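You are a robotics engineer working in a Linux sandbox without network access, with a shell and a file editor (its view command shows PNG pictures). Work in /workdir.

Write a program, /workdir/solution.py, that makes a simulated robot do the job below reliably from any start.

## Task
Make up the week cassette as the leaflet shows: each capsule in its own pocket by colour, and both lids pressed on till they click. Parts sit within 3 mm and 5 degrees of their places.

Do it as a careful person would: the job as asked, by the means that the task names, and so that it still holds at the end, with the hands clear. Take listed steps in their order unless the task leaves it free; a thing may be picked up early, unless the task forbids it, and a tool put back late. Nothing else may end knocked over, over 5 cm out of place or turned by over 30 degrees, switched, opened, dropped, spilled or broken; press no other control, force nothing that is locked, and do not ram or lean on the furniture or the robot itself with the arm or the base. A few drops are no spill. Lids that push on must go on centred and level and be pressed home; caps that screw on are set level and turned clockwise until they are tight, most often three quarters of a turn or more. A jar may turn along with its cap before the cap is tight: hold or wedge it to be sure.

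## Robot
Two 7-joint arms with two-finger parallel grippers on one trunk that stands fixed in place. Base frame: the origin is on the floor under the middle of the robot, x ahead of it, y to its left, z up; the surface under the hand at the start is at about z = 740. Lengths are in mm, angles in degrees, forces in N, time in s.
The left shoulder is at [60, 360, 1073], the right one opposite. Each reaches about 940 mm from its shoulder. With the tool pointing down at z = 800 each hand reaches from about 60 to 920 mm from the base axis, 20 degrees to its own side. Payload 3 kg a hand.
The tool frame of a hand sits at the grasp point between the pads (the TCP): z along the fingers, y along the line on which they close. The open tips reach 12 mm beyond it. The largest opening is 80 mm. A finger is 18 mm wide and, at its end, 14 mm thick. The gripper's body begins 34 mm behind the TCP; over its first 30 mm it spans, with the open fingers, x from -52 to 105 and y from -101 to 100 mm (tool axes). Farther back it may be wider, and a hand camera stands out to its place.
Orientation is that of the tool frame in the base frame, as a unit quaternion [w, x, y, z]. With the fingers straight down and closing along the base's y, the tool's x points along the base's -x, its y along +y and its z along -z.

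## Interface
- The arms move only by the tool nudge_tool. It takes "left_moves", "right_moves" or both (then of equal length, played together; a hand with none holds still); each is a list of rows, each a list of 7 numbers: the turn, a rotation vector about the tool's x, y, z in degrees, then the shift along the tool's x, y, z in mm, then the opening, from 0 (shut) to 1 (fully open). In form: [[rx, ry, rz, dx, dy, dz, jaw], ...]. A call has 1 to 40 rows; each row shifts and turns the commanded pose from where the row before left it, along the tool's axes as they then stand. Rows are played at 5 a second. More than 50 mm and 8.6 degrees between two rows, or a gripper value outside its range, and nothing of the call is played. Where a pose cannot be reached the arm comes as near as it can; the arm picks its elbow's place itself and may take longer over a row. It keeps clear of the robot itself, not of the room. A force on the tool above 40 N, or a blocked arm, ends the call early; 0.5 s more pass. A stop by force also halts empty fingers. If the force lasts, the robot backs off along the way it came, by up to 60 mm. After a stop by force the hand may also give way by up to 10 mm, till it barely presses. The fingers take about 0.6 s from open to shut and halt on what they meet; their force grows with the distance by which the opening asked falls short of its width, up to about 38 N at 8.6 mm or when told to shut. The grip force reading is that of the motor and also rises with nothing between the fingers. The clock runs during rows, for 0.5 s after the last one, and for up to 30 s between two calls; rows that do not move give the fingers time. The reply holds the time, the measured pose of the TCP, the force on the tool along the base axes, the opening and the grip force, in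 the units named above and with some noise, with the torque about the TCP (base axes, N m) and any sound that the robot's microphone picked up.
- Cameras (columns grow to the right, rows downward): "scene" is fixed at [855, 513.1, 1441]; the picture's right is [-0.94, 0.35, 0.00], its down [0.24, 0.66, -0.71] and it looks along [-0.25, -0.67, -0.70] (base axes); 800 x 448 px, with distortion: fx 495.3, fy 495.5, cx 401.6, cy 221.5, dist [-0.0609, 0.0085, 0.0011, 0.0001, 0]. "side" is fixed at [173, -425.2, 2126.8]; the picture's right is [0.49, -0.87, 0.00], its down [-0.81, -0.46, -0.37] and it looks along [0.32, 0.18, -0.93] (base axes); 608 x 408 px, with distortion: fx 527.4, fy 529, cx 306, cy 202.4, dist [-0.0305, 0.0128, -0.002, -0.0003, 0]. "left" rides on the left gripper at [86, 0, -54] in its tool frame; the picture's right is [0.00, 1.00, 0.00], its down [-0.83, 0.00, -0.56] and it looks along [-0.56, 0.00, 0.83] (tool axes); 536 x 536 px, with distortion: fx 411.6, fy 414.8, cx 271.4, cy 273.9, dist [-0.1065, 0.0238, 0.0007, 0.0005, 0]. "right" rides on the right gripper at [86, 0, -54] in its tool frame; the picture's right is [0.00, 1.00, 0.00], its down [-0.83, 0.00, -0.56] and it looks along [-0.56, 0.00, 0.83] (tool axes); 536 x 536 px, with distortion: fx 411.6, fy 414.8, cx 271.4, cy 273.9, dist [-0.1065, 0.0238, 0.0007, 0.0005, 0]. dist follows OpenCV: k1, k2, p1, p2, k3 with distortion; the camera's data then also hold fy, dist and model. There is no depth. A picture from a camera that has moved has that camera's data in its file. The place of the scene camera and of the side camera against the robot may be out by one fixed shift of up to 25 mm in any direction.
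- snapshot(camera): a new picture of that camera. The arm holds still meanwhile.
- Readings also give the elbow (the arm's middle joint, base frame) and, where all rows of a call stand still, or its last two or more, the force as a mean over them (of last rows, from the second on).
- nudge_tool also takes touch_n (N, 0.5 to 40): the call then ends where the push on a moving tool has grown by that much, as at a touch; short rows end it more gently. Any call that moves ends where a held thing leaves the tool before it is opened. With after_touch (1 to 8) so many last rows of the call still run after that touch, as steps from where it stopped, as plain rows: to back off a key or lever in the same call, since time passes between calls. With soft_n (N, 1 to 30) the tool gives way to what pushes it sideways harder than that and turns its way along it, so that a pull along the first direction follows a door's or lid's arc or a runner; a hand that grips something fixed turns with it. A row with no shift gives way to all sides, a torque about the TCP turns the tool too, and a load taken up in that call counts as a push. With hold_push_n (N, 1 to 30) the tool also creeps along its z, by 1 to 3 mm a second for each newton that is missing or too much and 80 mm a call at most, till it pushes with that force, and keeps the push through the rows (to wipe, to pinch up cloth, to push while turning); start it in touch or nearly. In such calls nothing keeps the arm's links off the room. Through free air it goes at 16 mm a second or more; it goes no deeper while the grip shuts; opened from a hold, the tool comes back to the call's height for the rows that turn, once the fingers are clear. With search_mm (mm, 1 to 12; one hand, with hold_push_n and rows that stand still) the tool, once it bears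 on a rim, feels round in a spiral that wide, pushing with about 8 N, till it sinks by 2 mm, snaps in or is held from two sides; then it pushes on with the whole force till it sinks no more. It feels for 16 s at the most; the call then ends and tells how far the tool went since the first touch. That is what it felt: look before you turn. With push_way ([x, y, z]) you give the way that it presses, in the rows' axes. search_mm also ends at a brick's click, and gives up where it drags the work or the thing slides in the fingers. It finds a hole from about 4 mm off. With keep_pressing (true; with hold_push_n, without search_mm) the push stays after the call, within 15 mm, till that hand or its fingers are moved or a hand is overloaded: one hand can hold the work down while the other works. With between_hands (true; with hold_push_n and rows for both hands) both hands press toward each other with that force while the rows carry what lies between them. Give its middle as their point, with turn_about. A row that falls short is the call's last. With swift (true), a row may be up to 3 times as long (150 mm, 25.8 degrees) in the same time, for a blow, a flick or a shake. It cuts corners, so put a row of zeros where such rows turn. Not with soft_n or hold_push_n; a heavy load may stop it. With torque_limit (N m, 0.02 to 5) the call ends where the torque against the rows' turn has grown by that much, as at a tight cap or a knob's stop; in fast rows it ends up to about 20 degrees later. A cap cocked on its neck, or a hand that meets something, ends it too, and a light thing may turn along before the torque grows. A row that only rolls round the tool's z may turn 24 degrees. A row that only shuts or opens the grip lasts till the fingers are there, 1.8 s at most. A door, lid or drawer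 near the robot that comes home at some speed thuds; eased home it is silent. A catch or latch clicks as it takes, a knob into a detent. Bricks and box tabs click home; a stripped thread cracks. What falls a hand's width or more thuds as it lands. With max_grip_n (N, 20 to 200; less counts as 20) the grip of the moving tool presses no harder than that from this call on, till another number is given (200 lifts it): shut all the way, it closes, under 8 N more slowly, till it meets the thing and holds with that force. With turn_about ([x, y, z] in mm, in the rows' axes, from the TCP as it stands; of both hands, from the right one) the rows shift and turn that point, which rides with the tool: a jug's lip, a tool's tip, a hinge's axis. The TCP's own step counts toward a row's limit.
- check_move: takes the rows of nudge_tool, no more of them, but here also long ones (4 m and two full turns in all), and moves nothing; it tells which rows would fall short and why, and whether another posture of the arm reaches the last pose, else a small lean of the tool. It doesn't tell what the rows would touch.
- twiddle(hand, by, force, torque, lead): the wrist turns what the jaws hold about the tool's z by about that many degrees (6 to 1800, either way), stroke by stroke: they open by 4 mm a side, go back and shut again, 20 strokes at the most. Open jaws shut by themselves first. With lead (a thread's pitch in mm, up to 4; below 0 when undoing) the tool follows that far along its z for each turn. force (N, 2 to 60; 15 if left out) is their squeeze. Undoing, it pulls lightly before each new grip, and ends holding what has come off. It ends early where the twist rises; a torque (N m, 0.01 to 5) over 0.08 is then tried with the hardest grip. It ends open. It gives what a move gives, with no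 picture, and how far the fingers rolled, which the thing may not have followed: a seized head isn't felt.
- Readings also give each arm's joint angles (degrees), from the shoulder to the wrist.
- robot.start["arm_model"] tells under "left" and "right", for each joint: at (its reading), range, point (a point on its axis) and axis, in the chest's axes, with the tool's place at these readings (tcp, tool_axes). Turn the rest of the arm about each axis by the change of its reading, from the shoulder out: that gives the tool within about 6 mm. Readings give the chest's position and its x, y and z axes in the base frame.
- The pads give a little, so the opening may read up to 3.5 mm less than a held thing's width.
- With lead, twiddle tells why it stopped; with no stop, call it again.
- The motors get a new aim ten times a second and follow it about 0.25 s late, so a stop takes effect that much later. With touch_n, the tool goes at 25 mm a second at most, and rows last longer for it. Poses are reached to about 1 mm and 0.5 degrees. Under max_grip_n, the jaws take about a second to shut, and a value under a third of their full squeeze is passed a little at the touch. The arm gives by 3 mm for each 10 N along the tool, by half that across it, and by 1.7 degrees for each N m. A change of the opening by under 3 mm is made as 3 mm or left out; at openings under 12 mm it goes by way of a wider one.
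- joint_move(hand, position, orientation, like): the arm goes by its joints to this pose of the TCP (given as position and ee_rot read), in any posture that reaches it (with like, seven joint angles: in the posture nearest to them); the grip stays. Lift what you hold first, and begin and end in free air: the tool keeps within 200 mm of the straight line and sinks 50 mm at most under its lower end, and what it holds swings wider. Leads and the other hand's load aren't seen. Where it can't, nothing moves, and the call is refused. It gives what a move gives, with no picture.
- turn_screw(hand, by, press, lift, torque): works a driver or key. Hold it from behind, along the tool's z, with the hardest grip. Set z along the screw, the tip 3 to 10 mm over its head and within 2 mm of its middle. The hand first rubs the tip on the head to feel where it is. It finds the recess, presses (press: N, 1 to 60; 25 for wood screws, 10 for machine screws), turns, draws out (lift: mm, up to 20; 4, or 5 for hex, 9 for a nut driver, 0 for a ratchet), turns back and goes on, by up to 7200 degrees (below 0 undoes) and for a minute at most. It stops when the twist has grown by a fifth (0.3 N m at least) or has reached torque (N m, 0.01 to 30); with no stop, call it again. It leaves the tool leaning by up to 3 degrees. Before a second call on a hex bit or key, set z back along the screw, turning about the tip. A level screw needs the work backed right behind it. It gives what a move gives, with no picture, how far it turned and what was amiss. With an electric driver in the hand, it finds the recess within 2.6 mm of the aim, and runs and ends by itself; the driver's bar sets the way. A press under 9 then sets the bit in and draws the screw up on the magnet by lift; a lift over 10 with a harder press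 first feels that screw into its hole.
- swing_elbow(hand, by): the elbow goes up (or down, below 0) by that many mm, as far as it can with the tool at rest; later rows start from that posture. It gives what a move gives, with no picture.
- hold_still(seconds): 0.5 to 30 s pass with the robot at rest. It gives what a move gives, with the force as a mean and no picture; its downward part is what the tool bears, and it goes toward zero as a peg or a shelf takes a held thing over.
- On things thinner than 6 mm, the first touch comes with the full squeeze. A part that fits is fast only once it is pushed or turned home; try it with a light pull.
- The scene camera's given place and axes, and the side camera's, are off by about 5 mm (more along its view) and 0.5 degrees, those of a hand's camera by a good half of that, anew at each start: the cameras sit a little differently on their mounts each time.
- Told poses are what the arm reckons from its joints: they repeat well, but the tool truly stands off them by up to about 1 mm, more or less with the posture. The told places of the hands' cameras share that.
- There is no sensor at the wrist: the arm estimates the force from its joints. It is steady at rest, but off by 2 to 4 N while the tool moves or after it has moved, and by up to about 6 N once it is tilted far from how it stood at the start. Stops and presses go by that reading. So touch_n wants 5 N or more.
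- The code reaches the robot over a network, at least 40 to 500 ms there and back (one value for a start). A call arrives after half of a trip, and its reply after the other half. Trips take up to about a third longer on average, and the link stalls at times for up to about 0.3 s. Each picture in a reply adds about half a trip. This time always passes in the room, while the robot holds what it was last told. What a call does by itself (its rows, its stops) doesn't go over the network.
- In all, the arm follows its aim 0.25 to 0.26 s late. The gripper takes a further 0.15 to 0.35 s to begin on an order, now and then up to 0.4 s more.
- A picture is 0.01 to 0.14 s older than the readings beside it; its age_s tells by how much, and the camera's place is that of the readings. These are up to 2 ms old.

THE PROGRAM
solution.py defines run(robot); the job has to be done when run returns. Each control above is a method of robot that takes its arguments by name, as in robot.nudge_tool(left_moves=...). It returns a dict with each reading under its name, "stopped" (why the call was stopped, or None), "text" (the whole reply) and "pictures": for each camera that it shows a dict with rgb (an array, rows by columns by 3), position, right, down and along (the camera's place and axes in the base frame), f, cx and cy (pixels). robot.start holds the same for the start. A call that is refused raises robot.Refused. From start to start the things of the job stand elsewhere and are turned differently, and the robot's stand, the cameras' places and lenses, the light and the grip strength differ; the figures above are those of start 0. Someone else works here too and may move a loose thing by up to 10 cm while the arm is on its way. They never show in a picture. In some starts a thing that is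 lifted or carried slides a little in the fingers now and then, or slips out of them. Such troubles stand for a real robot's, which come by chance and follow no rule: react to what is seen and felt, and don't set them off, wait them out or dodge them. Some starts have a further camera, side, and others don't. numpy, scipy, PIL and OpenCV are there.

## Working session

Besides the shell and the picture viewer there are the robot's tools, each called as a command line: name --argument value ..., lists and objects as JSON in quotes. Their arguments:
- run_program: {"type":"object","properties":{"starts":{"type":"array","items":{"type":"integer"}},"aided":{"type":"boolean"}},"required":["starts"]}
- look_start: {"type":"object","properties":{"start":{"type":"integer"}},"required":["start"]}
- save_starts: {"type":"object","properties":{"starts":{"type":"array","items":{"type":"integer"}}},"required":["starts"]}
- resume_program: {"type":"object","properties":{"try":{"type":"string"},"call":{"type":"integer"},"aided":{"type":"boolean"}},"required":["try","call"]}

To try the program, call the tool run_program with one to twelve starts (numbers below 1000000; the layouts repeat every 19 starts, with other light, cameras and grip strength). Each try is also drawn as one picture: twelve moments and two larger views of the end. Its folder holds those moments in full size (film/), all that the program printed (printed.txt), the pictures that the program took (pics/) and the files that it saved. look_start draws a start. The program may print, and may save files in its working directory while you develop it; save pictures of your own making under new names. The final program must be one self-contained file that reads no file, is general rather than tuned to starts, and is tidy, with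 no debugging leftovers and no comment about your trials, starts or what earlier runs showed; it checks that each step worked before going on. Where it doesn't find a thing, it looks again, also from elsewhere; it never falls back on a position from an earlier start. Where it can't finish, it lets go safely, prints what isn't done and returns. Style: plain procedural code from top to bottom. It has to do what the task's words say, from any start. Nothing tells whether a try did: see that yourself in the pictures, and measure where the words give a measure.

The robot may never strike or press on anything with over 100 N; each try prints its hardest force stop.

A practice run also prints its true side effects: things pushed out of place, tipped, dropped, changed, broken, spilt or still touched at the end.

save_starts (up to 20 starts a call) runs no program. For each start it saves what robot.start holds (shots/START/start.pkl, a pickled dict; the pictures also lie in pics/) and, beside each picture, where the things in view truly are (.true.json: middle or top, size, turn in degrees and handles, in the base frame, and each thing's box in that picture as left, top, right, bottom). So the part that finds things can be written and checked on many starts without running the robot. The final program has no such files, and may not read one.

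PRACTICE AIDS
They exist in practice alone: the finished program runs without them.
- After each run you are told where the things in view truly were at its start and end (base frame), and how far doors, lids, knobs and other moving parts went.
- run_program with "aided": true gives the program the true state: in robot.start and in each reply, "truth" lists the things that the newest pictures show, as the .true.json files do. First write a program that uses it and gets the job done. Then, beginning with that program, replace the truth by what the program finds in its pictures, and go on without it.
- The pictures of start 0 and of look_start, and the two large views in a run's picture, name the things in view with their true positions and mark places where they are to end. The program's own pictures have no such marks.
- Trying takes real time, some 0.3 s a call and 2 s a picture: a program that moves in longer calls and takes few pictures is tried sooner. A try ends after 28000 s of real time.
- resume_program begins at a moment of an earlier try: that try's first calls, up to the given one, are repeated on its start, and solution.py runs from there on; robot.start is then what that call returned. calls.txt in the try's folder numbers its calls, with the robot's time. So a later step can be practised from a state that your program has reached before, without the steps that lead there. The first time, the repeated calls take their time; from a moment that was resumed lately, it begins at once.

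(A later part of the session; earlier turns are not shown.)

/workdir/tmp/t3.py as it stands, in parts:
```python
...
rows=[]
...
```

```bash
cd /workdir && cat tmp/ends2.py; echo ------; cat tmp/why.py; echo -----; head -c 3000 tmp/end076.txt
```

```text
import sys,glob,json,cv2,numpy as np
# last hand picture + last scene frame of each try
run,file=sys.argv[1],sys.argv[2]; sel=list(map(int,sys.argv[3:]))
ends={int(l.split()[0]):list(map(float,l.split()[1:4])) for l in open(file)}
tiles=[]
for n,(x,y,yaw) in ends.items():
    if sel and n not in sel: continue
    d='runs/%s_start%d/'%(run,n)
    f=sorted(glob.glob(d+'pics/*.png'))[-2:]
    row=[cv2.resize(cv2.imread(g),(380,380),interpolation=cv2.INTER_AREA) for g in f]
    t=np.hstack(row); cv2.putText(t,str(n),(4,18),0,.6,(0,255,255),2); tiles.append(t)
cv2.imwrite('tmp/o.png',np.vstack([np.hstack(tiles[i:i+2]) for i in range(0,len(tiles),2)]))
------
import sys,glob,cv2,numpy as np
run=sys.argv[1]; rows=[]
for a in sys.argv[2:]:
    n,p=map(int,a.split(':')); fs=sorted(glob.glob('runs/%s_start%d/pics/*.png'%(run,n)))
    i=[k for k,f in enumerate(fs) if int(f.split('/')[-1][:3])==p][0]
    row=[]
    for f in fs[i-4:i]+fs[i+4:i+5]:
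        t=cv2.resize(cv2.imread(f),(250,250),interpolation=cv2.INTER_AREA); cv2.putText(t,'%d %s'%(n,f.split('/')[-1][:5]),(4,18),0,.6,(0,255,255),2); row.append(t)
    rows.append(np.hstack(row))
cv2.imwrite('tmp/o.png',np.vstack(rows))
-----
171 666 -187 -127 693 -202 -127 644 -165 -127 679 -223 144 692 -206 142 704 -188 143 716 -168 143 614 -203 -37 652 -259 -38 664 -240 143 655 -152 144 667 -133 -37 601 -221 143 641 -169 -38 628 -186 143 730 -152 143
196 665 -183 -153 682 -209 -153 655 -154 -153 698 -200 117 679 -211 -63 736 -179 -63 719 -191 116 660 -219 -63 691 -136 115 641 -232 117 669 -145 -63 620 -240 -64 632 -165 -63 651 -155 -61 593 -185 -63 612 -175 117
197 677 -115 159 670 -144 159 691 -88 159 645 -136 71 707 -158 -111 646 -71 69 666 -142 69 728 -165 68 625 -126 -111 729 -102 69 666 -79 69 604 -120 -110 627 -62 -111 688 -87 69 708 -93 -111 686 -150 69
198 601 -214 176 602 -245 176 608 -185 176 621 -246 86 603 -184 -94 664 -250 -94 641 -249 86 575 -242 86 533 -239 87 555 -242 -93 537 -179 86 581 -183 -94 598 -244 -94 625 -186 -94 559 -180 86 668 -189 86
199 616 -266 -91 646 -262 -91 586 -262 -91 648 -200 178 645 -265 -1 647 -289 0 647 -222 1 584 -309 179 644 -333 -2 645 -310 179 584 -331 180 587 -223 -1 584 -287 -1 584 -266 -1 586 -200 179 645 -244 -1
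200 608 -145 179 611 -174 179 612 -114 179 586 -174 -90 607 -115 -92 673 -176 88 608 -175 -92 563 -115 89 563 -173 -88 542 -172 89 629 -114 -92 651 -115 -91 585 -114 -93 650 -174 -91 541 -113 90 628 -173 89
201 695 -205 -103 725 -207 -103 666 -195 -103 740 -148 -13 725 -213 167 657 -243 -13 734 -169 -13 729 -191 167 714 -255 167 674 -155 -14 650 -262 -12 709 -276 167 660 -220 -13 666 -199 -13 669 -177 -15 719 -234 167
202 621 -257 14 610 -230 14 625 -288 14 636 -225 -76 615 -229 104 591 -233 104 572 -241 104 550 -245 -76 678 -215 104 658 -218 -76 694 -271 -75 587 -296 -76 566 -302 103 629 -287 104 651 -283 -76 673 -277 -76
203 613 -148 -30 625 -121 -30 595 -172 -30 572 -90 -122 598 -173 -120 610 -112 -121 630 -122 -119 635 -196 60 665 -146 -121 559 -152 -124 617 -185 60 687 -157 -120 542 -139 -120 591 -100 -120 579 -163 61 647 -133 59
204 755 -86 148 742 -114 148 775 -63 148 795 -145 -122 776 -134 -122 757 -123 -121 739 -111 58 720 -101 58 808 -83 57 681 -78 -122 754 -49 -122 700 -90 -122 715 -26 -122 771 -61 -122 790 -73 58 734 -36 -123
205 697 -75 -34 710 -49 -34 677 -98 -34 717 -125 -124 714 -49 -124 732 -62 -123 677 -26 -124 658 -14 55 750 -74 -122 644 -75 -124 627 -64 -123 770 -87 -124 662 -89 -124 681 -101 56 699 -113 -120 696 -38 -123
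206 642 -120 83 611 -120 83 670 -127 83 676 -80 174 607 -160 -5 609 -139 173 613 -117 -7 613 -93 173 620 -51 -6 664 -168 -9 667 -146 -6 615 -73 173 672 -102 -7 672 -123 -6 679 -58 -9 602 -182 172
```

```bash
cd /workdir && python3 tmp/ends2.py 076 tmp/end076.txt 198 199; ls runs/076_start198 runs/076_start198/film; ls runs/076_start198/pics | tail -8; tail -5 runs/076_start198/printed.txt runs/076_start199/printed.txt
```

```text
runs/076_start198:
calls.txt
film
film.png
pics
printed.txt
solution.py

runs/076_start198/film:
00_0s.png
01_38s.png
02_111s.png
03_143s.png
04_203s.png
05_286s.png
06_397s.png
07_544s.png
08_754s.png
09_883s.png
10_1037s.png
11_1189s.png
630_right.json
630_right.png
633_right.json
633_right.png
636_right.json
636_right.png
639_right.json
639_right.pngtail: option used in invalid context -- 5
```

View /workdir/tmp/o.png

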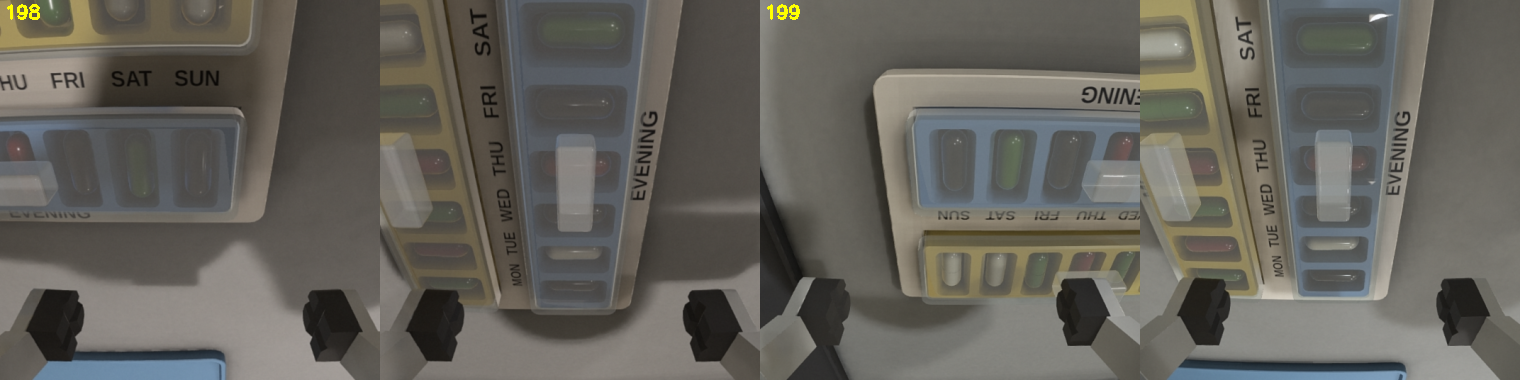

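```bash
cd /workdir && python3 - <<'E'
import cv2,glob,numpy as np
t=[cv2.imread(sorted(glob.glob('runs/076_start%d/film/*.png'%n))[-1]) for n in (198,199)]
print([x.shape for x in t])
cv2.imwrite('tmp/a.png',np.hstack(t))
E
for n in 198 199 200 205; do echo == $n; tail -n 4 runs/076_start$n/printed.txt; tail -n 4 runs/076_start$n/calls.txt | cut -c1-250; done
python3 tmp/why.py 076 196:585 196:674 197:93 197:142 197:565 199:252; cp tmp/o.png tmp/b.png; python3 tmp/why.py 076 202:551 203:235 203:490 204:331 204:464
```

```text
[(400, 640, 3), (400, 640, 3)]
== 198
The cassette is made up and both lids have clicked.
585 1181.1 s snapshot
586 1183.1 s nudge_tool
587 1185.3 s nudge_tool
588 1188.9 s nudge_tool
== 199
The cassette is made up and both lids have clicked.
603 955.2 s snapshot
604 956.5 s nudge_tool
605 958.3 s nudge_tool
606 961.4 s nudge_tool
== 200
The cassette is made up and both lids have clicked.
530 885.3 s snapshot
531 887.7 s nudge_tool
532 892.5 s nudge_tool
533 893.7 s nudge_tool
== 205
The cassette is made up and both lids have clicked.
542 894.9 s snapshot
543 896.2 s nudge_tool
544 898.1 s nudge_tool
545 902.7 s nudge_tool
```

View /workdir/tmp/a.png

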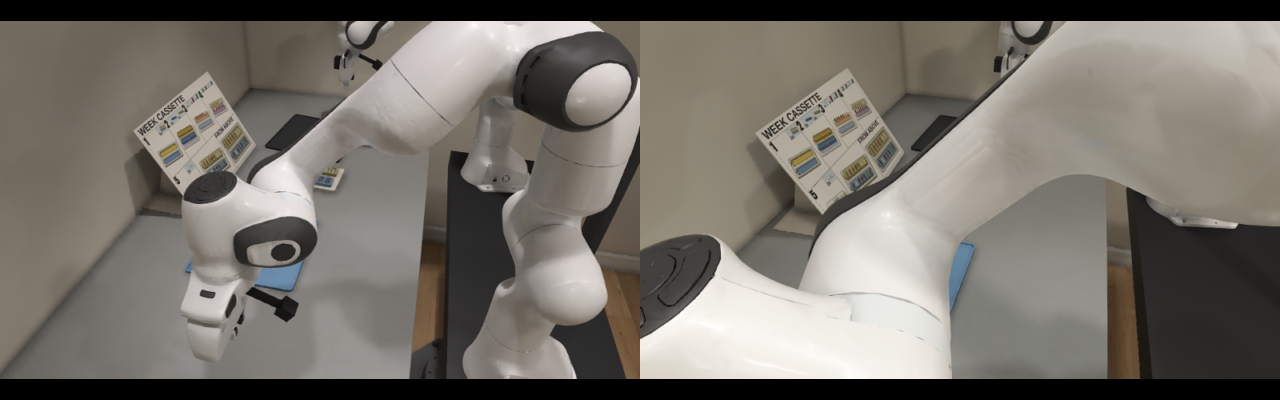

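View /workdir/tmp/b.png

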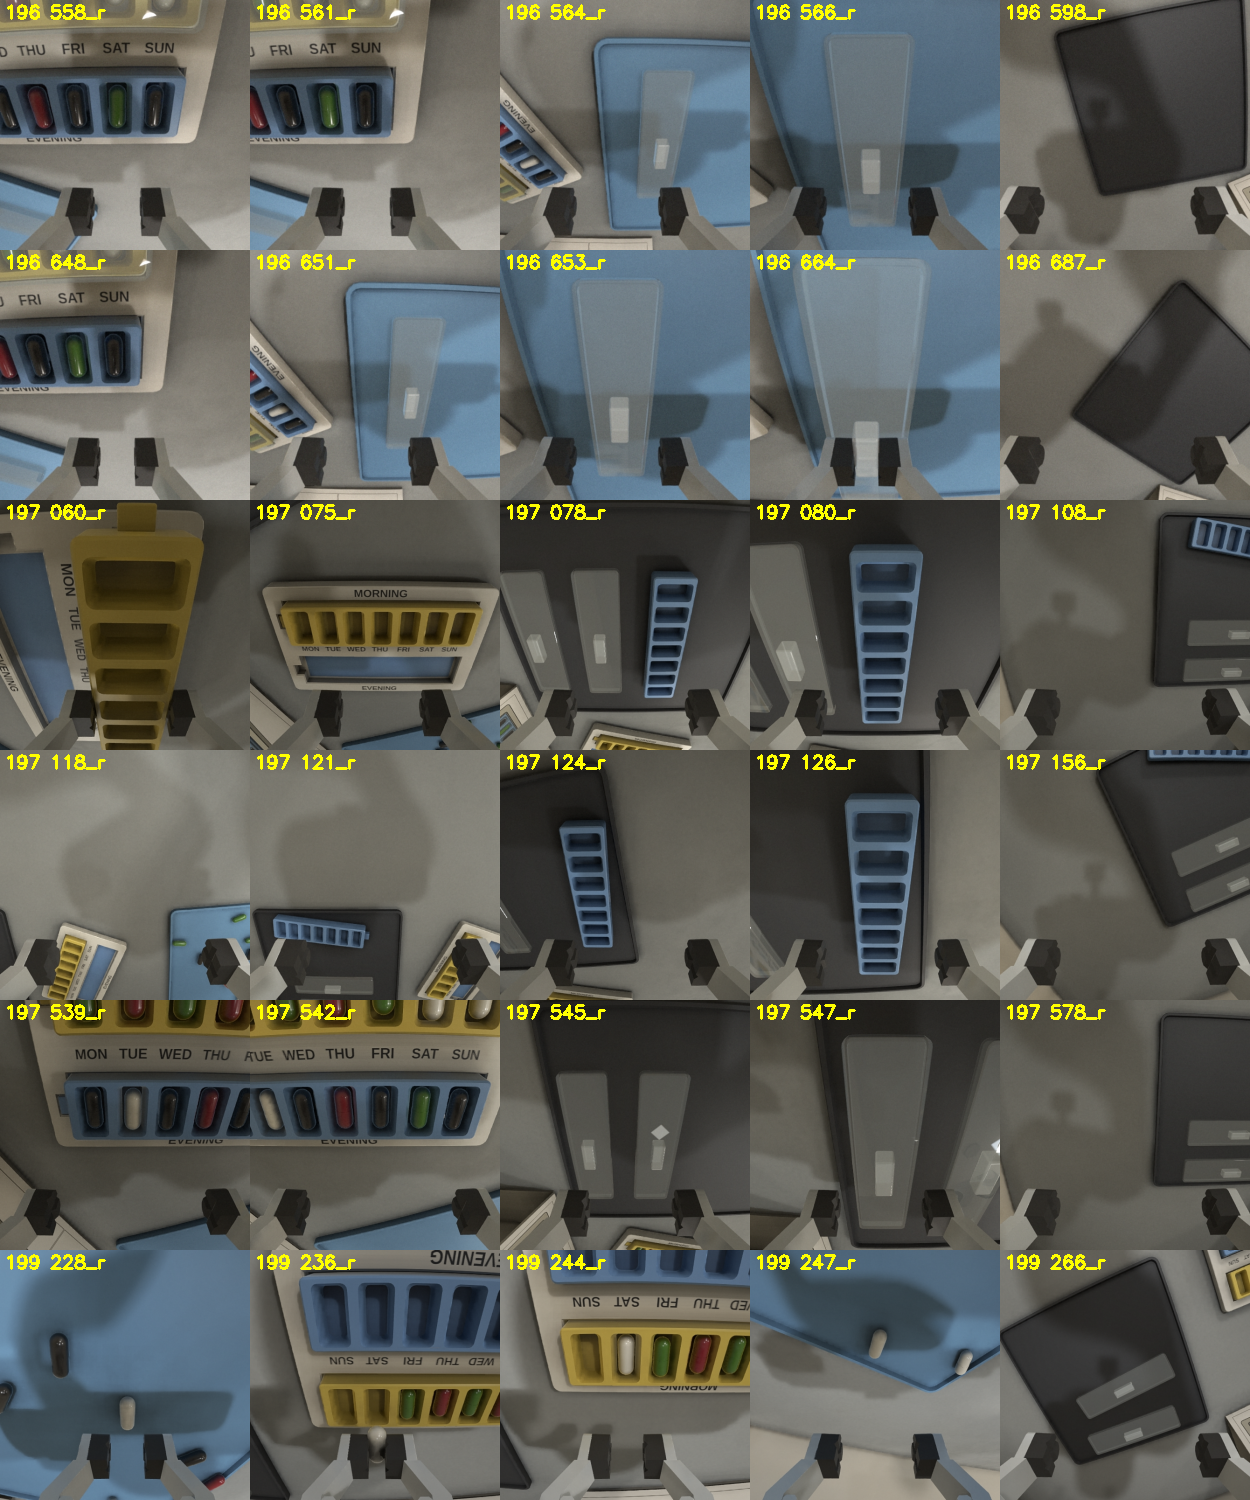

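View /workdir/tmp/o.png

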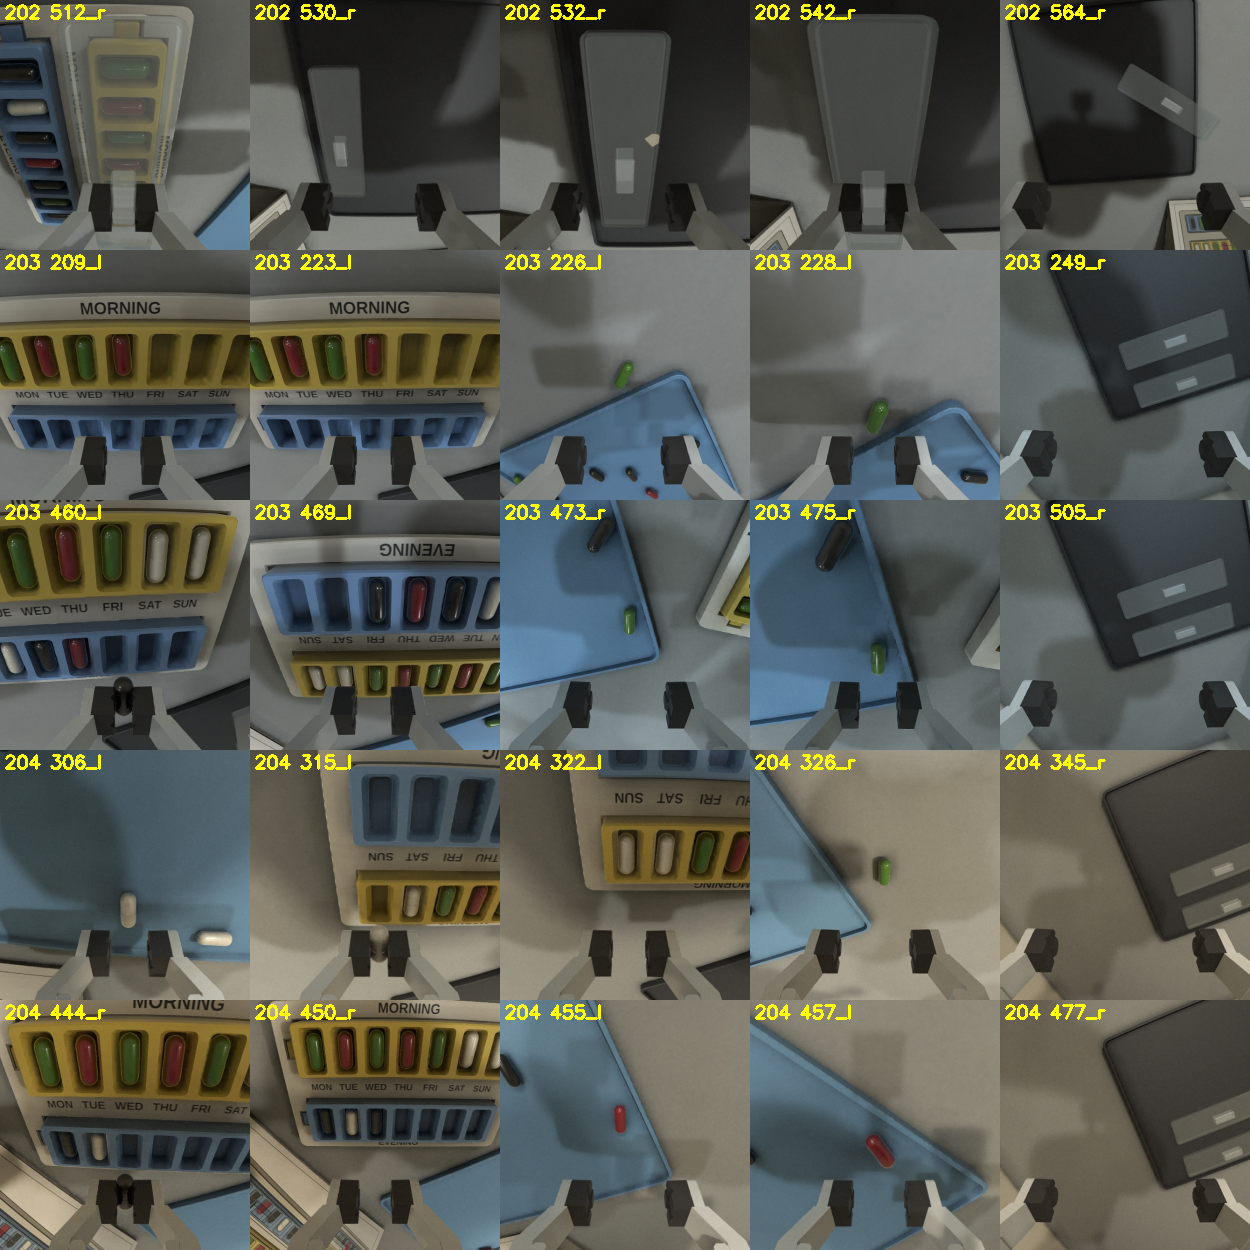

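```bash
cd /workdir && python3 tmp/why.py 076 204:544 204:620 204:661 204:704 204:796; for n in 171 196 197 198 199 200 201 202 203 204 205 206; do echo == $n; cat runs/076_start$n/printed.txt | cut -c1-300; done; sed -n 1,12p runs/076_start200/calls.txt
```

```text
== 171
The cassette is made up and both lids have clicked.
== 196
The cassette is made up and both lids have clicked.
== 197
The cassette is made up and both lids have clicked.
== 198
The cassette is made up and both lids have clicked.
== 199
The cassette is made up and both lids have clicked.
== 200
The cassette is made up and both lids have clicked.
== 201
The cassette is made up and both lids have clicked.
== 202
The cassette is made up and both lids have clicked.
== 203
The cassette is made up and both lids have clicked.
== 204
The cassette is made up and both lids have clicked.
== 205
The cassette is made up and both lids have clicked.
== 206
The cassette is made up and both lids have clicked.
1 2.8 s nudge_tool
2 4.2 s nudge_tool
3 5.1 s nudge_tool
4 5.3 s snapshot
5 7.7 s nudge_tool
6 8.6 s nudge_tool
7 8.8 s snapshot
8 11.0 s nudge_tool
9 11.9 s nudge_tool
10 12.1 s snapshot
11 15.8 s nudge_tool
12 17.3 s nudge_tool
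```

View /workdir/tmp/o.png

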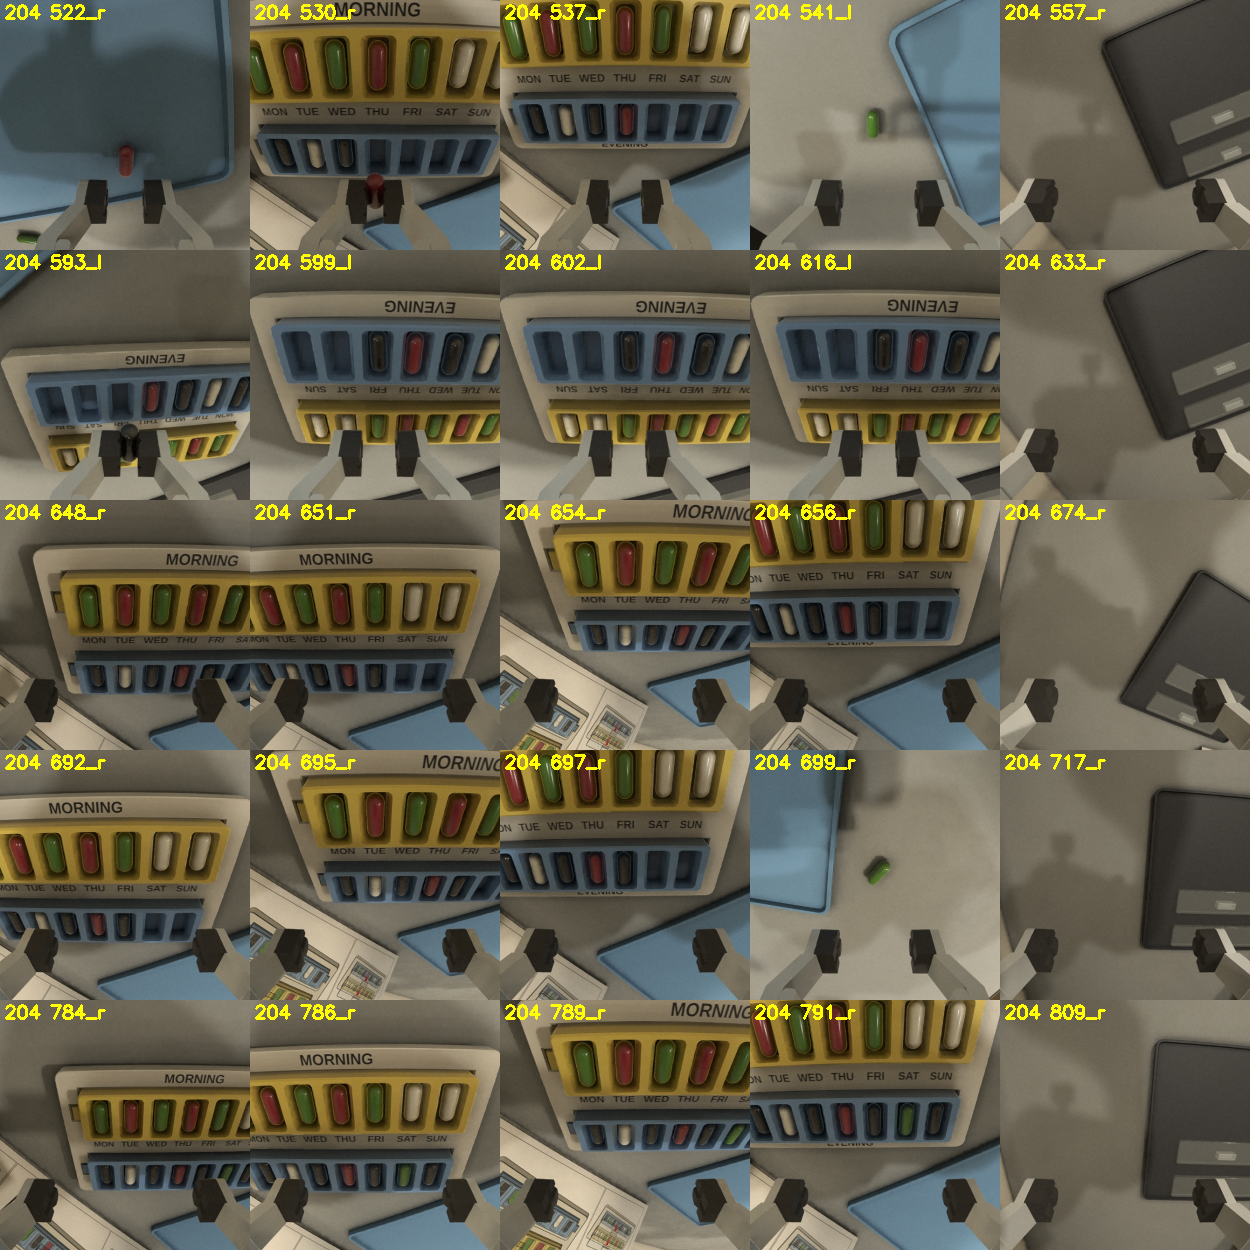

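```bash
cd /workdir && grep -n "#" solution.py | cut -c1-170 | head -120; grep -nE "open\(|truth|imwrite|pickle|np\.save|np\.load" solution.py
```

```text
18:CASSETTE, STRIP, POCKET, LID, HANDLE = (96, 62), (80, 19), (8.4, 15.9), (83, 21.7), (16, 6)  # half sizes
23:STRIP_SEAT, LID_SEAT, CAPSULE_SEAT = 10.0, 2.0, -6.0  # height of each over the top of what takes it
24:FLOORS = (4, 0, 8, 14, 24)  # heights on which a loose strip or lid may rest: tray, table, rim, cassette, strips
27:DRAWING_SCALE, DRAWING_PLACE = 0.718, 126.0  # the picture from above, right of the sheet's middle
29:HUES = {"red": 6, "evening": 132, "green": 242, "morning": 280}  # as angles in the plane of log(R / G) and log(B / G)
30:CONTRAST_AXES = np.array([(0.25, 1, -0.5), (0.25, 0, 1), (0.25, -1, -0.5)])  # shade counts less than hue
39:HANDLE_GRASP = FINGER_TIP + 2.5  # height of the grasp point over a lid that is held by its handle
41:RESTING_JOINTS = (10, -5, 0, 130, 0, 55, 0)  # of the left arm
42:TURN_COSTS = (0, 0.7, 2.5, 16, 18, 16, 12)  # of taking a capsule with the hand turned from it by 0, 15, ... 90 degrees
45:# ---------------------------------------------------------------- poses
108:# ---------------------------------------------------------------- pictures
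172:# ---------------------------------------------------------------- fitting outlines to edges
256:# ---------------------------------------------------------------- outlines of the things
368:# ---------------------------------------------------------------- searching the table
740:# ---------------------------------------------------------------- arms
918:# ---------------------------------------------------------------- keeping track of the things
1107:# ---------------------------------------------------------------- strips and lids
1470:# ---------------------------------------------------------------- capsules
1853:# ---------------------------------------------------------------- closed strips
1925:# ---------------------------------------------------------------- the job
```

```bash
cd /workdir && cat > tmp/seq.py <<'E'
import sys,glob,cv2,numpy as np
run,out=sys.argv[1],sys.argv[2]; rows=[]
for a in sys.argv[3:]:
    n,p=map(int,a.split(':')); fs=sorted(glob.glob('runs/%s_start%d/pics/*.png'%(run,n)),key=lambda f:int(f.split('/')[-1].split('_')[0]))
    i=[k for k,f in enumerate(fs) if int(f.split('/')[-1].split('_')[0])>=p][0]
    row=[]
    for f in fs[i:i+8]:
        t=cv2.resize(cv2.imread(f),(220,220),interpolation=cv2.INTER_AREA); cv2.putText(t,'%d %s'%(n,f.split('/')[-1][:5]),(4,18),0,.6,(0,255,255),2); row.append(t)
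    rows.append(np.hstack(row))
cv2.imwrite(out,np.vstack(rows))
E
python3 - <<'E'
import glob
for n in (196,197,199,202,203,204):
    fs=sorted(glob.glob('/workdir/runs/076_start%d/pics/*.png'%n),key=lambda f:int(f.split('/')[-1].split('_')[0]))
    print(n,' '.join(f.split('/')[-1].split('.')[0].replace('_right','r').replace('_left','l') for f in fs))
E
```

```text
196 000_scene 000l 000r 000_side 005l 008l 012l 017r 020r 024r 027r 031r 034r 037r 039r 042r 044r 058r 060r 073r 075r 077r 087r 089r 101r 104r 106r 113r 120r 124r 126r 135r 144r 147r 150r 158r 164r 169l 171l 187r 189r 197r 203r 207r 209r 216r 223r 226r 228r 235r 241r 246l 248l 255l 261l 266r 268r 274r 280r 284r 293r 298l 300l 311l 317l 320l 322l 324l 331l 337l 340l 342l 350l 356l 358l 361l 371l 377l 379l 381l 388l 394l 396l 398l 408l 415l 419r 422r 425r 428r 432r 434r 440r 442r 444r 463r 465r 472r 474r 476r 543r 546r 549r 552r 555r 558r 561r 564r 566r 585l 588l 591l 595r 598r 601r 604r 607r 610r 613r 615r 618r 621r 624r 627r 630r 633r 645r 648r 651r 653r 664r 674l 677l 680l 684r 687r 690r 693r 697r 700r 702r 704r 707r 710r 713r 716r 719r 722r 725r 729r 731r 738r 740r 742r 761r 765r 768r 771r 774r 777r 780r 783r 786r 789r 792r 795r 798r 801r
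197 000_scene 000l 000r 000_side 005l 009l 012l 017r 021r 025r 029r 032r 036r 039r 041r 044r 046r 058r 060r 075r 078r 080r 093l 096l 100l 104r 108r 111r 115r 118r 121r 124r 126r 142l 145l 148l 153r 156r 159r 163r 166r 169r 172r 174r 186r 188r 199r 201r 203r 212r 220r 225l 227l 236l 243l 246l 248l 255l 262l 264l 276l 279l 281l 287l 293l 296l 298l 304l 310l 314l 316l 326l 333l 336l 338l 344l 351l 355r 357r 365r 371r 375l 377l 385l 392l 394l 396l 403l 409l 412l 426l 429l 431l 441l 443l 452l 458l 461l 463l 470l 476l 479l 492l 495l 498l 504l 511l 514l 516l 522l 529l 533r 536r 539r 542r 545r 547r 565l 568l 571l 575r 578r 581r 584r 588r 591r 593r 595r 598r 600r 603r 606r 609r 612r 616r 619r 622r 625r 628r 631r 634r 637r 640r 643r 646r 648r 654r 657r 659r 679r 681r 692r 694r 696r 703r 706r 709r 712r 715r 718r 721r 733r 736r 738r 746r 748r 750r 767r 771r 774r 777r 780r 783r 786r 789r 792r 795r 798r 801r 804r 807r
199 000_scene 000l 000r 000_side 005l 008l 012l 017r 020r 024r 027r 031r 034r 037r 039r 042r 044r 055r 058r 071r 073r 076r 089r 091r 103r 106r 108r 117r 125r 129r 131r 140r 147r 150r 154r 156r 163r 169r 173r 175r 181r 188r 191r 194r 202r 209r 212r 214r 225r 228r 236r 244r 247r 252l 256l 259l 263r 266r 269r 272r 276r 279r 282r 285r 288r 291r 295l 297l 313r 315r 321r 327r 331r 333r 340r 346r 352l 354l 364l 372l 376r 378r 387r 395r 399l 401l 416r 418r 427r 435r 438r 440r 453r 455r 461r 467r 470r 472r 488r 490r 497r 504r 507r 509r 520r 522r 529r 536r 539r 542r 545r 548r 551r 553r 563r 566r 568r 585r 587r 593r 596r 598r 614r 617r 620r 623r 626r 629r 633r 636r 639r 642r 645r 648r 651r 654r
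202 000_scene 000l 000r 000_side 005l 008l 012l 017r 021r 025r 028r 032r 036r 038r 041r 044r 046r 051r 053r 063r 065r 080r 083r 085r 088r 090r 099r 101r 108r 111r 113r 121r 128r 131r 134r 143r 150r 154r 156r 168r 175r 178r 190r 194r 196r 207r 213r 216r 229r 233r 235r 244r 251r 254r 256r 265r 271r 274r 283r 288l 290l 303r 305r 312r 319r 322r 324r 331r 338r 342l 344l 357r 359r 369r 375r 378r 381r 384r 390r 396r 399r 401r 408r 414r 417r 419r 426r 432r 435r 437r 445r 451r 454r 456r 463r 470r 473r 482r 485r 488r 491r 494r 498r 500r 508r 510r 512r 530r 532r 542r 551l 554l 557l 561r 564r 567r 570r 573r 576r 579r 581r 584r 587r 600r 603r 606r 609r 612r 616r 619r 621r 631r 633r 635r 650r 653r 656r 659r 662r 665r 668r 671r 674r 677r 680r 683r 686r 690r
203 000_scene 000l 000r 000_side 004l 008l 012l 017r 020r 024r 027r 031r 034r 037r 039r 042r 044r 055r 057r 072r 075r 077r 086r 088r 105r 107r 110r 118r 125r 130l 132l 139l 146l 150l 152l 159l 165l 168l 183l 186l 188l 197l 206l 209l 223l 226l 228l 235l 238l 241l 245r 249r 252r 255r 258r 261r 264r 267r 270r 273r 276r 278r 289r 295r 300l 302l 308l 316l 319l 332l 335l 337l 344l 350l 353l 356l 365l 373l 377l 379l 392l 394l 402l 408l 411l 414l 416l 423l 429l 432l 434l 442l 448l 451l 453l 460l 469l 473r 475r 490l 493l 496l 500r 505r 508r 511r 514r 518r 520r 523r 526r 529r 532r 535r 541r 547r 550r 552r 559r 566r 569r 572r 575r 578r 581r 583r 593r 595r 597r 617r 619r 626r 629r 631r 646r 649r 652r 655r 658r 661r 664r 668r 671r 674r 677r 680r 683r 686r
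204 000_scene 000l 000r 000_side 005l 008l 012l 017r 020r 024r 027r 031r 034r 037r 039r 044l 048l 051l 056r 060r 063r 067r 070r 074r 079l 082l 086l 090r 094r 097r 100r 104r 107r 110r 112r 123r 125r 137r 139r 141r 149r 151r 163r 165r 167r 174r 181r 187l 189l 204r 206r 212r 219r 222r 224r 232r 238r 242l 245l 252l 259l 263r 265r 274r 280r 284l 287l 294l 300l 304l 306l 315l 322l 326r 331l 335l 338l 342r 345r 348r 351r 354r 357r 360r 363r 366r 368r 370r 372r 378r 384r 389l 391l 404r 406r 413r 419r 421r 423r 436r 438r 444r 450r 455l 457l 464l 467l 470l 474r 477r 480r 483r 486r 490r 492r 495r 498r 500r 504l 506l 520r 522r 530r 537r 541l 544l 547l 550l 554r 557r 560r 563r 566r 569r 572r 575r 578r 580r 584l 586l 593l 599l 602l 616l 620l 623l 626l 630r 633r 636r 639r 642r 645r 648r 651r 654r 656r 661l 664l 667l 671r 674r 677r 680r 683r 686r 689r 692r 695r 697r 699r 704l 707l 710l 714r 717r 720r 723r 726r 729r 732r 735r 738r 740r 742r 744r 754r 760r 765l 767l 773l 780l 784r 786r 789r 791r 796l 799l 802l 806r 809r 812r 815r 818r 821r 824r 826r 829r 831r 833r 836r 838r 841r 844r 847r 850r 853r 856r 858r 860r 862r 864r 866r 869r 872r 874r 883r 886r 888r 905r 907r 909r 919r 921r 923r 941r 943r 946r 949r 952r 955r 958r 961r 963r 965r 967r 969r 972r 975r
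```

```bash
cd /workdir && sed -n 1107,1470p solution.py
```

```text
# ---------------------------------------------------------------- strips and lids

def view_part(work, hand, part, fit, yaw):
    """Two close views of a loose strip or lid along the given yaw.  Returns its pose, or None, and the first view."""
    here = hand_pose(work, hand)
    stands = [pose(part[:3, 3], yaw) @ pose((-45, aside, 100)) for aside in (40, -40)]
    travel(work, hand, min(stands, key=lambda stand: strain(work, hand, stand) + gap(stand, here)[0] / 100))
    views = [look(work, hand)]
    first, part = max((fit(views, raised(level(part), height)) for height in (0, -9, 9)), key=merit_of)
    if first < 0.55:
        return None, views[0]
    travel(work, hand, pose(part[:3, 3], yaw) @ pose((-12, 0, 45)))
    views.append(look(work, hand))
    merit, part = max((fit(views, level(part) @ pose((along, 0, 0))) for along in (0, 5, -5)), key=merit_of)
    return part if merit > max(0.7, first - 0.3) else None, views[0]


def easiest(work, hand, frame, grip=pose(15 * UP)):
    """Of a thing's pose and the same turned by half a turn, the one at which that grip suits the arm better."""
    return min((frame, frame @ pose(yaw=180)), key=lambda option: strain(work, hand, option @ grip))


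def holds(work, hand, width):
    return work["opening"][hand] == 0 and abs(grip_width(work, hand) - width) < 3


def grasp_part(work, hand, part, grip, width, opening):
    """Close the fingers at the grip pose on a strip or lid of that width.  Returns its pose in the hand, or None."""
    grasp = part @ grip
    above = grasp @ pose(22 * UP)
    set_fingers(work, hand, opening)
    if not move(work, hand, above) or not settle(work, hand, above, 0.6):
        return None
    lower(work, hand, (inverse(grasp) @ hand_pose(work, hand))[2, 3], 5, way=-grasp[:3, 2])
    error = inverse(grasp) @ hand_pose(work, hand)
    if error[2, 3] < 4:
        set_fingers(work, hand, 0)
    if not holds(work, hand, width):
        set_fingers(work, hand, opening)
        return None
    return inverse(grip @ pose(error[:3, 3] * (1, 0, 1), 0, (0, lean_of(error)[1])))


def fit_held(view, outline, held):
    """The pose in the hand of the strip or lid that it holds: as before, unless it has clearly slid."""
    views = stark([from_hand(view)])
    _, before, _ = fit_outline(views, outline, held, (0.05,) * 6, (1, 0.8))
    starts = [pose((x, 0, z), 0, (0, tip)) @ held
              for tip in (0, 4, -4, 8, -8, 14, -14) for x, z in ((0, 0), (0, -4), (4, -2), (-4, -2))]
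    frame, share, _ = best_fit(views, outline, starts, (2, 0.5, 2, 1, 3, 1), (4, 2, 1, 0.8), 0 if before > 0.75 else 1)
    return frame if share > max(0.6, before + np.clip(0.6 * (1 - before), 0.07, 0.15)) else held


def put_down(work, hand, place, held, opening):
    """Set the strip or lid down at that pose, if the hand still holds it.  Tells whether it got there."""
    grasp = place @ inverse(held)
    if grip_width(work, hand) > 3:
        rise(work, hand, TABLE + 70)
        move(work, hand, raised(grasp, max(TABLE + 70 - grasp[2, 3], 10)))
    arrived = grip_width(work, hand) > 3
    if arrived:
        lower(work, hand, hand_pose(work, hand)[2, 3] - grasp[2, 3] + 5, 15)
    set_fingers(work, hand, opening)
    rise(work, hand, TABLE + 70)
    return arrived


def way_in(work, hand, goal):
    """A way to a pose over a bay by an end of the cassette, since a part that slips over its side turns over."""
    here = hand_pose(work, hand)
    (x, y, z), (_, side, _) = carry(inverse(work["cassette"]), [goal[:3, 3], here[:3, 3]])
    if gap(here, goal)[0] < 70:
        return []
    options = []
    for end in (x + 125, x - 125):
        corners = carry(work["cassette"], [(end, np.clip(side, -95, 95), z), (end, y, z)])
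        way = [shifted(goal, corner - goal[:3, 3]) for corner in corners]
        crowding = max(0, 120 - carry(inverse(work["sheet"]), corners)[:, 2].min())
        effort = sum(min(40 * strain(work, hand, frame), 500) for frame in way)
        options.append((gap(here, way[0])[0] + 30 * crowding + effort, way))
    return min(options, key=lambda option: option[0])[1]


def carry_over(work, hand, target, held, height, width, outline, body):
    """Carry a held strip or lid low over the table till it hangs at that height over its place.

    target is that place in the frame of the cassette, and body the corners of what the held thing hides.
    Returns its pose in the hand and the last view, or None if the thing or the cassette got lost.
    """
    for _ in range(3):
        views = []
        goal = raised(work["cassette"] @ target, height) @ inverse(held)
        rise(work, hand, goal[2, 3])
        here = hand_pose(work, hand)
        way = [pose(here[:3, 3], yaw_of(here), lean_of(goal))] + way_in(work, hand, goal)
        for back in (55, 10):
            if not move(work, hand, *way, goal @ pose((-back, 0, 0))) or not holds(work, hand, width):
                return None
            view, way = look(work, hand), []
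            held = fit_held(view, outline, held)
            views.append(hiding(view, carry(view["hand"] @ held, body)))
        if track_cassette(work, views):
            return held, views[-1]
        if not find_cassette_again(work, hand, carry(held, body)):
            break
    return None


def strip_sits(work, hand, name):
    """Look whether a strip lies down in its bay."""
    seat = work["cassette"] @ seat_of(name)
    travel(work, hand, easiest(work, hand, seat @ pose((0, 0, 76), 90)))
    views = [look(work, hand)]
    work["seated"].add(name)
    if track_cassette(work, views):
        seat = work["cassette"] @ seat_of(name)
        strip, share, _ = fit_outline(views, strip_outline, seat, (3, 3, 4, 0.05, 3, 2), (4, 2, 1.2, 1))
        distance, angle = gap(seat, strip)
        if share > 0.6 and distance < 2.5 and angle < 1.5 and strip_colour(views, strip) == name:
            return True
    work["seated"].remove(name)
    return False


def lower_strip(work, hand, name, held, width):
    """Carry a strip, held by a part of that width, to its bay and lower it in.  Tells whether it reached the floor."""
    body = grid((-90, 82), (-20.5, 20.5), (0.5, -STRIP_HEIGHT))
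    for _ in range(3):
        arrival = carry_over(work, hand, seat_of(name), held, 23, width, strip_outline, body)
        if arrival is None:
            break
        held = arrival[0]
        seat = work["cassette"] @ seat_of(name) @ inverse(held)
        if (move(work, hand, raised(seat, 23), raised(seat, 12)) and settle(work, hand, raised(seat, 12), 0.45)
                and holds(work, hand, width)):
            for x, y in ((1.8, 0), (-3.6, 0), (1.8, 1.3), (0, -2.6), (0, 1.3)):
                if touch_down(work, hand, seat) < 2.5:
                    return True
                creep(work, hand, seat[:3, :3] @ (x, y, 0), 2.0)
    return False


def plan_strip_grip(work, hand, name, strip):
    """Where on a strip the hand has room for its fingers and gets to the bay with ease, in the strip's frame."""
    options = []
    for yaw in (0, 180):
        for x in (0, 15, -15, 30, -30, 45, -45):
            grip = pose((x, 0, 4.5), yaw)
            soles = carry(strip @ grip, finger_soles(2 * STRIP[1] + 4, 43))
            lift = np.clip(np.max(ground_height(work, soles, None, 0.7) + 1 - soles[:, 2]), 0, 5)
            cost = strain(work, hand, strip @ grip) + strain(work, hand, work["cassette"] @ seat_of(name) @ grip)
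            options.append((min(cost, 100) + abs(x) / 10 + 4 * lift, raised(grip, lift)))
    return min(options, key=lambda option: option[0])[1]


def tip_upright(work, hand, name, place):
    """Look which way the pockets of a strip face that lies on its side, and push it over onto its base."""
    strip = find_tipped_strip(look_around(work, hand, place, 0), area_around(place, 150), name)
    if strip is None:
        return
    x, y, _ = -strip[:3, 2]
    side = pose(strip[:3, 3] + STRIP[1] * UP, np.degrees(np.arctan2(y, x)))
    set_fingers(work, hand, 0)
    travel(work, hand, side @ pose((-16, 0, 40)))
    if not lower(work, hand, 47 - FINGER_TIP, 5):
        creep(work, hand, 34 * side[:3, 0], 2.0, touch_n=12)
    rise(work, hand, TABLE + 90)


def move_strip(work, hand, name, strip):
    """Take a strip from about this pose to its bay.  Tells whether it lies there."""
    if strip[2, 2] < 0.6:
        tip_upright(work, hand, name, strip[:3, 3])
        return False
    work["opening"][hand] = 60
    strip = easiest(work, hand, strip)
    strip, view = view_part(work, hand, strip, fit_strip, yaw_of(strip))
    tab = None if strip is None or strip_colour([view], strip) != name else has_tab(view, strip)
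    if tab is None:
        return False
    strip = strip if tab else strip @ pose(yaw=180)
    grip = plan_strip_grip(work, hand, name, strip)
    if abs(wrap(yaw_of(strip @ grip) - yaw_of(view["hand"]))) > 90:
        strip, _ = view_part(work, hand, strip, fit_strip, yaw_of(strip @ grip))
    held = None if strip is None else grasp_part(work, hand, strip, grip, 2 * STRIP[1], 43)
    if held is None:
        return False
    if not lower_strip(work, hand, name, held, 2 * STRIP[1]):
        put_down(work, hand, strip, held, 43)
        return False
    set_fingers(work, hand, 43)
    return strip_sits(work, hand, name)


def seat_strip(work, name):
    """Go on till a strip lies in its bay; after each mishap the whole table is looked over anew."""
    for attempt in range(8):
        strip = work["strips"].pop(name, None)
        if strip is not None:
            costs = {hand: min(100, strain(work, hand, easiest(work, hand, strip))) + SIDES[hand] * 5 for hand in SIDES}
            if move_strip(work, min(costs, key=costs.get), name, strip):
                return True
        take_stock(work, attempt)
    return False


def has_clicked(work):
    return "snap" in work["heard"] or "click" in work["heard"]


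def try_lid(work, hand, seat):
    """Lift the held lid clear and set it down lightly toward the seat pose.  Returns how far above that it rests."""
    if hand_pose(work, hand)[2, 3] < seat[2, 3] + 10:
        creep(work, hand, 7.5 * UP)
    above = raised(seat, max(8, hand_pose(work, hand)[2, 3] - seat[2, 3]))
    if move(work, hand, above) and settle(work, hand, above, 0.45) and holds(work, hand, 2 * HANDLE[1]):
        return touch_down(work, hand, seat)
    return np.inf


def ease_on(work, hand, seat):
    """Set the held lid lightly on its strip.  Tells whether it is down at both ends.

    Pressing a lid that rests on the rim would jolt the capsules askew, and so may each new touch.  So only a lid
    that stays clearly too high is tried at several places to compare.
    """
    for y in (0, 1.5, -1.5):
        heights = {}
        for x in (0.6, 2.0, -0.9):
            heights[x] = try_lid(work, hand, seat @ pose((x, y, 0)))
            if has_clicked(work) or heights[x] < 3:
                return True
        lowest = min(heights.values())
        if lowest < 4:
            middle = np.mean([x for x in heights if heights[x] < lowest + 0.8])
            if try_lid(work, hand, seat @ pose((middle, y, 0))) < lowest + 0.8 or has_clicked(work):
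                return True
    return False


def press_home(work, hand):
    """Press the lid little by little till it clicks, and ease off again."""
    top, depth = hand_pose(work, hand)[2, 3], 0
    while not has_clicked(work) and depth < 30:
        if creep(work, hand, -1.9 * UP):
            return
        depth += 1.9
    creep(work, hand, (depth - top + hand_pose(work, hand)[2, 3]) * UP)


def press_lid(work, hand, name, grasped, slant):
    """Carry the lid, grasped at that pose in the hand, to its strip and press it on.  Tells whether it clicked.

    A lid that has tipped in the fingers by more than slant would not go on level, and is not tried.
    """
    handle = grid((-18, 18), (-7, 7), (0, HANDLE_HEIGHT))
    target = inverse(work["cassette"]) @ easiest(work, hand, work["cassette"] @ raised(seat_of(name), LID_SEAT))
    held = fit_held(look(work, hand), lid_outline, grasped) if rise(work, hand, TABLE + 65) else grasped
    arrival = carry_over(work, hand, target, held, 24, 2 * HANDLE[1], lid_outline, handle)
    if arrival is None or gap(grasped, arrival[0])[1] > slant:
        return False
    held, view = arrival
    strip, _, _ = fit_outline([view], strip_outline, work["cassette"] @ seat_of(name),
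                              (0.7, 0.7, 0.3, 0.1, 0.1, 0.5), (1.2, 1, 0.8))
    seat = level(strip) @ inverse(seat_of(name)) @ target @ inverse(held)
    work["heard"] = ""
    if move(work, hand, raised(seat, 24), raised(seat, 12)) and ease_on(work, hand, seat):
        press_home(work, hand)
    if not has_clicked(work):
        creep(work, hand, 8 * UP)
    return has_clicked(work)


def is_off_cassette(work, lid):
    return box_distance(work["cassette"], CASSETTE, carry(lid, rectangle(0, 0, 0, *LID, 0)[:, :3])).min() > 2


def plan_lid_grip(work, lid):
    """The cost of taking a lid, the hand, the lid's pose that suits, the grip in its frame and the grip's width.

    The handle is taken by its sides, so far back that the camera sees the lid's end; by its ends if there is no room.
    """
    options = []
    for hand in SIDES:
        back = np.clip(work["mount"][hand][0, 3] + LID[0] + 4, 0, 6)
        for cost, grip, width in ((0, pose((-back, 0, 0)), 2 * HANDLE[1]), (50, pose(yaw=90), 2 * HANDLE[0])):
            grip = raised(grip, HANDLE_GRASP)
            frame = easiest(work, hand, lid, grip)
            cost += min(100, strain(work, hand, level(frame) @ grip)) + SIDES[hand] * 5
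            options.append((cost - lid[2, 3] / 2 + lid[0, 3] / 100, hand, frame, grip, width))
    return min(options, key=lambda option: option[0])


def is_loose_lid(work, lid):
    """Whether a close look has found a lid that is not accounted for, in a pose that is not sunk into other things."""
    if lid is None or is_known_lid(work, lid):
        return False
    plate = carry(lid, grid(np.arange(-80, 81, 8), np.arange(-18, 19, 6), 0))
    return np.max(ground_height(work, plate, None, 0) - plate[:, 2]) < 7.5


def view_lid(work, hand, guess, grip):
    """The pose of a loose lid from close by, or None; if it is not at the guess, it is sought nearby."""
    work["opening"][hand] = 44
    lid, view = view_part(work, hand, guess, fit_lid, yaw_of(guess @ grip))
    if is_loose_lid(work, lid):
        return lid
    nearby = [lid for merit, lid in loose_lids(work, [view], area_around(guess[:3, 3], 150)) if merit > 0.75]
    for guess in nearby[:2]:
        guess = easiest(work, hand, guess, grip)
        lid, _ = view_part(work, hand, guess, fit_lid, yaw_of(guess @ grip))
        if is_loose_lid(work, lid):
            return lid
    return None


def confirm_lids(work):
    """List only the lids that a close look bears out.  One that is missing may lie on the cassette, hard to see."""
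    seats = [work["cassette"] @ raised(seat_of(name), LID_HEIGHT) for name in ROWS]
    guesses, work["lids"] = work["lids"] + seats + work["doubts"][:3], []
    for guess in guesses:
        if len(work["lids"]) + len(work["closed"]) < len(ROWS):
            _, hand, guess, grip, _ = plan_lid_grip(work, guess)
            lid = view_lid(work, hand, guess, grip)
            if lid is not None:
                work["lids"].append(lid)


def move_lid(work, name, slant):
    """Take the handiest loose lid to a strip, or to a place where it can be taken better.  False after a mishap."""
    work["lids"].sort(key=lambda lid: plan_lid_grip(work, lid)[0])
    _, hand, guess, grip, width = plan_lid_grip(work, work["lids"].pop(0))
    lid = view_lid(work, hand, guess, grip)
    held = None if lid is None else grasp_part(work, hand, lid, grip, width, width + 12)
    if held is None:
        return False
    if width == 2 * HANDLE[1] and is_off_cassette(work, lid) and press_lid(work, hand, name, held, slant):
        work["closed"].add(name)
        set_fingers(work, hand, width + 12)
        return rise(work, hand, TABLE + 90)
    place = easiest(work, hand, raised(free_place(work, hand, (96, 44)), LID_HEIGHT), inverse(held))
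    if not put_down(work, hand, place, held, width + 12):
        return False
    work["lids"].append(place)
    return True


def close_strip(work, name):
    """Go on till a lid has clicked on a strip; after each mishap the table and the open pockets are looked over."""
    open_rows = [row for row in ROWS if row not in work["closed"]]
    for attempt in range(10):
        if attempt and sum(is_off_cassette(work, lid) for lid in work["lids"]) == len(open_rows):
            for row in open_rows:
                for index in range(len(POCKETS)):
                    straighten(work, row, index)
        ready = len(work["lids"]) >= (len(open_rows) if attempt < 5 else 1)
        if not (ready and move_lid(work, name, 2.5 + attempt / 2)):
            take_stock(work, attempt)
            confirm_lids(work)
        if name in work["closed"]:
            return True
    return False

# ---------------------------------------------------------------- capsules
```

```bash
cd /workdir && python3 tmp/seq.py 076 tmp/a.png 196:465 196:651 197:78 197:124 197:545 199:244 202:530; python3 tmp/seq.py 076 tmp/b.png 203:186 203:473 204:187 204:304 204:455 204:584 204:740
```

```text
(no output)
```

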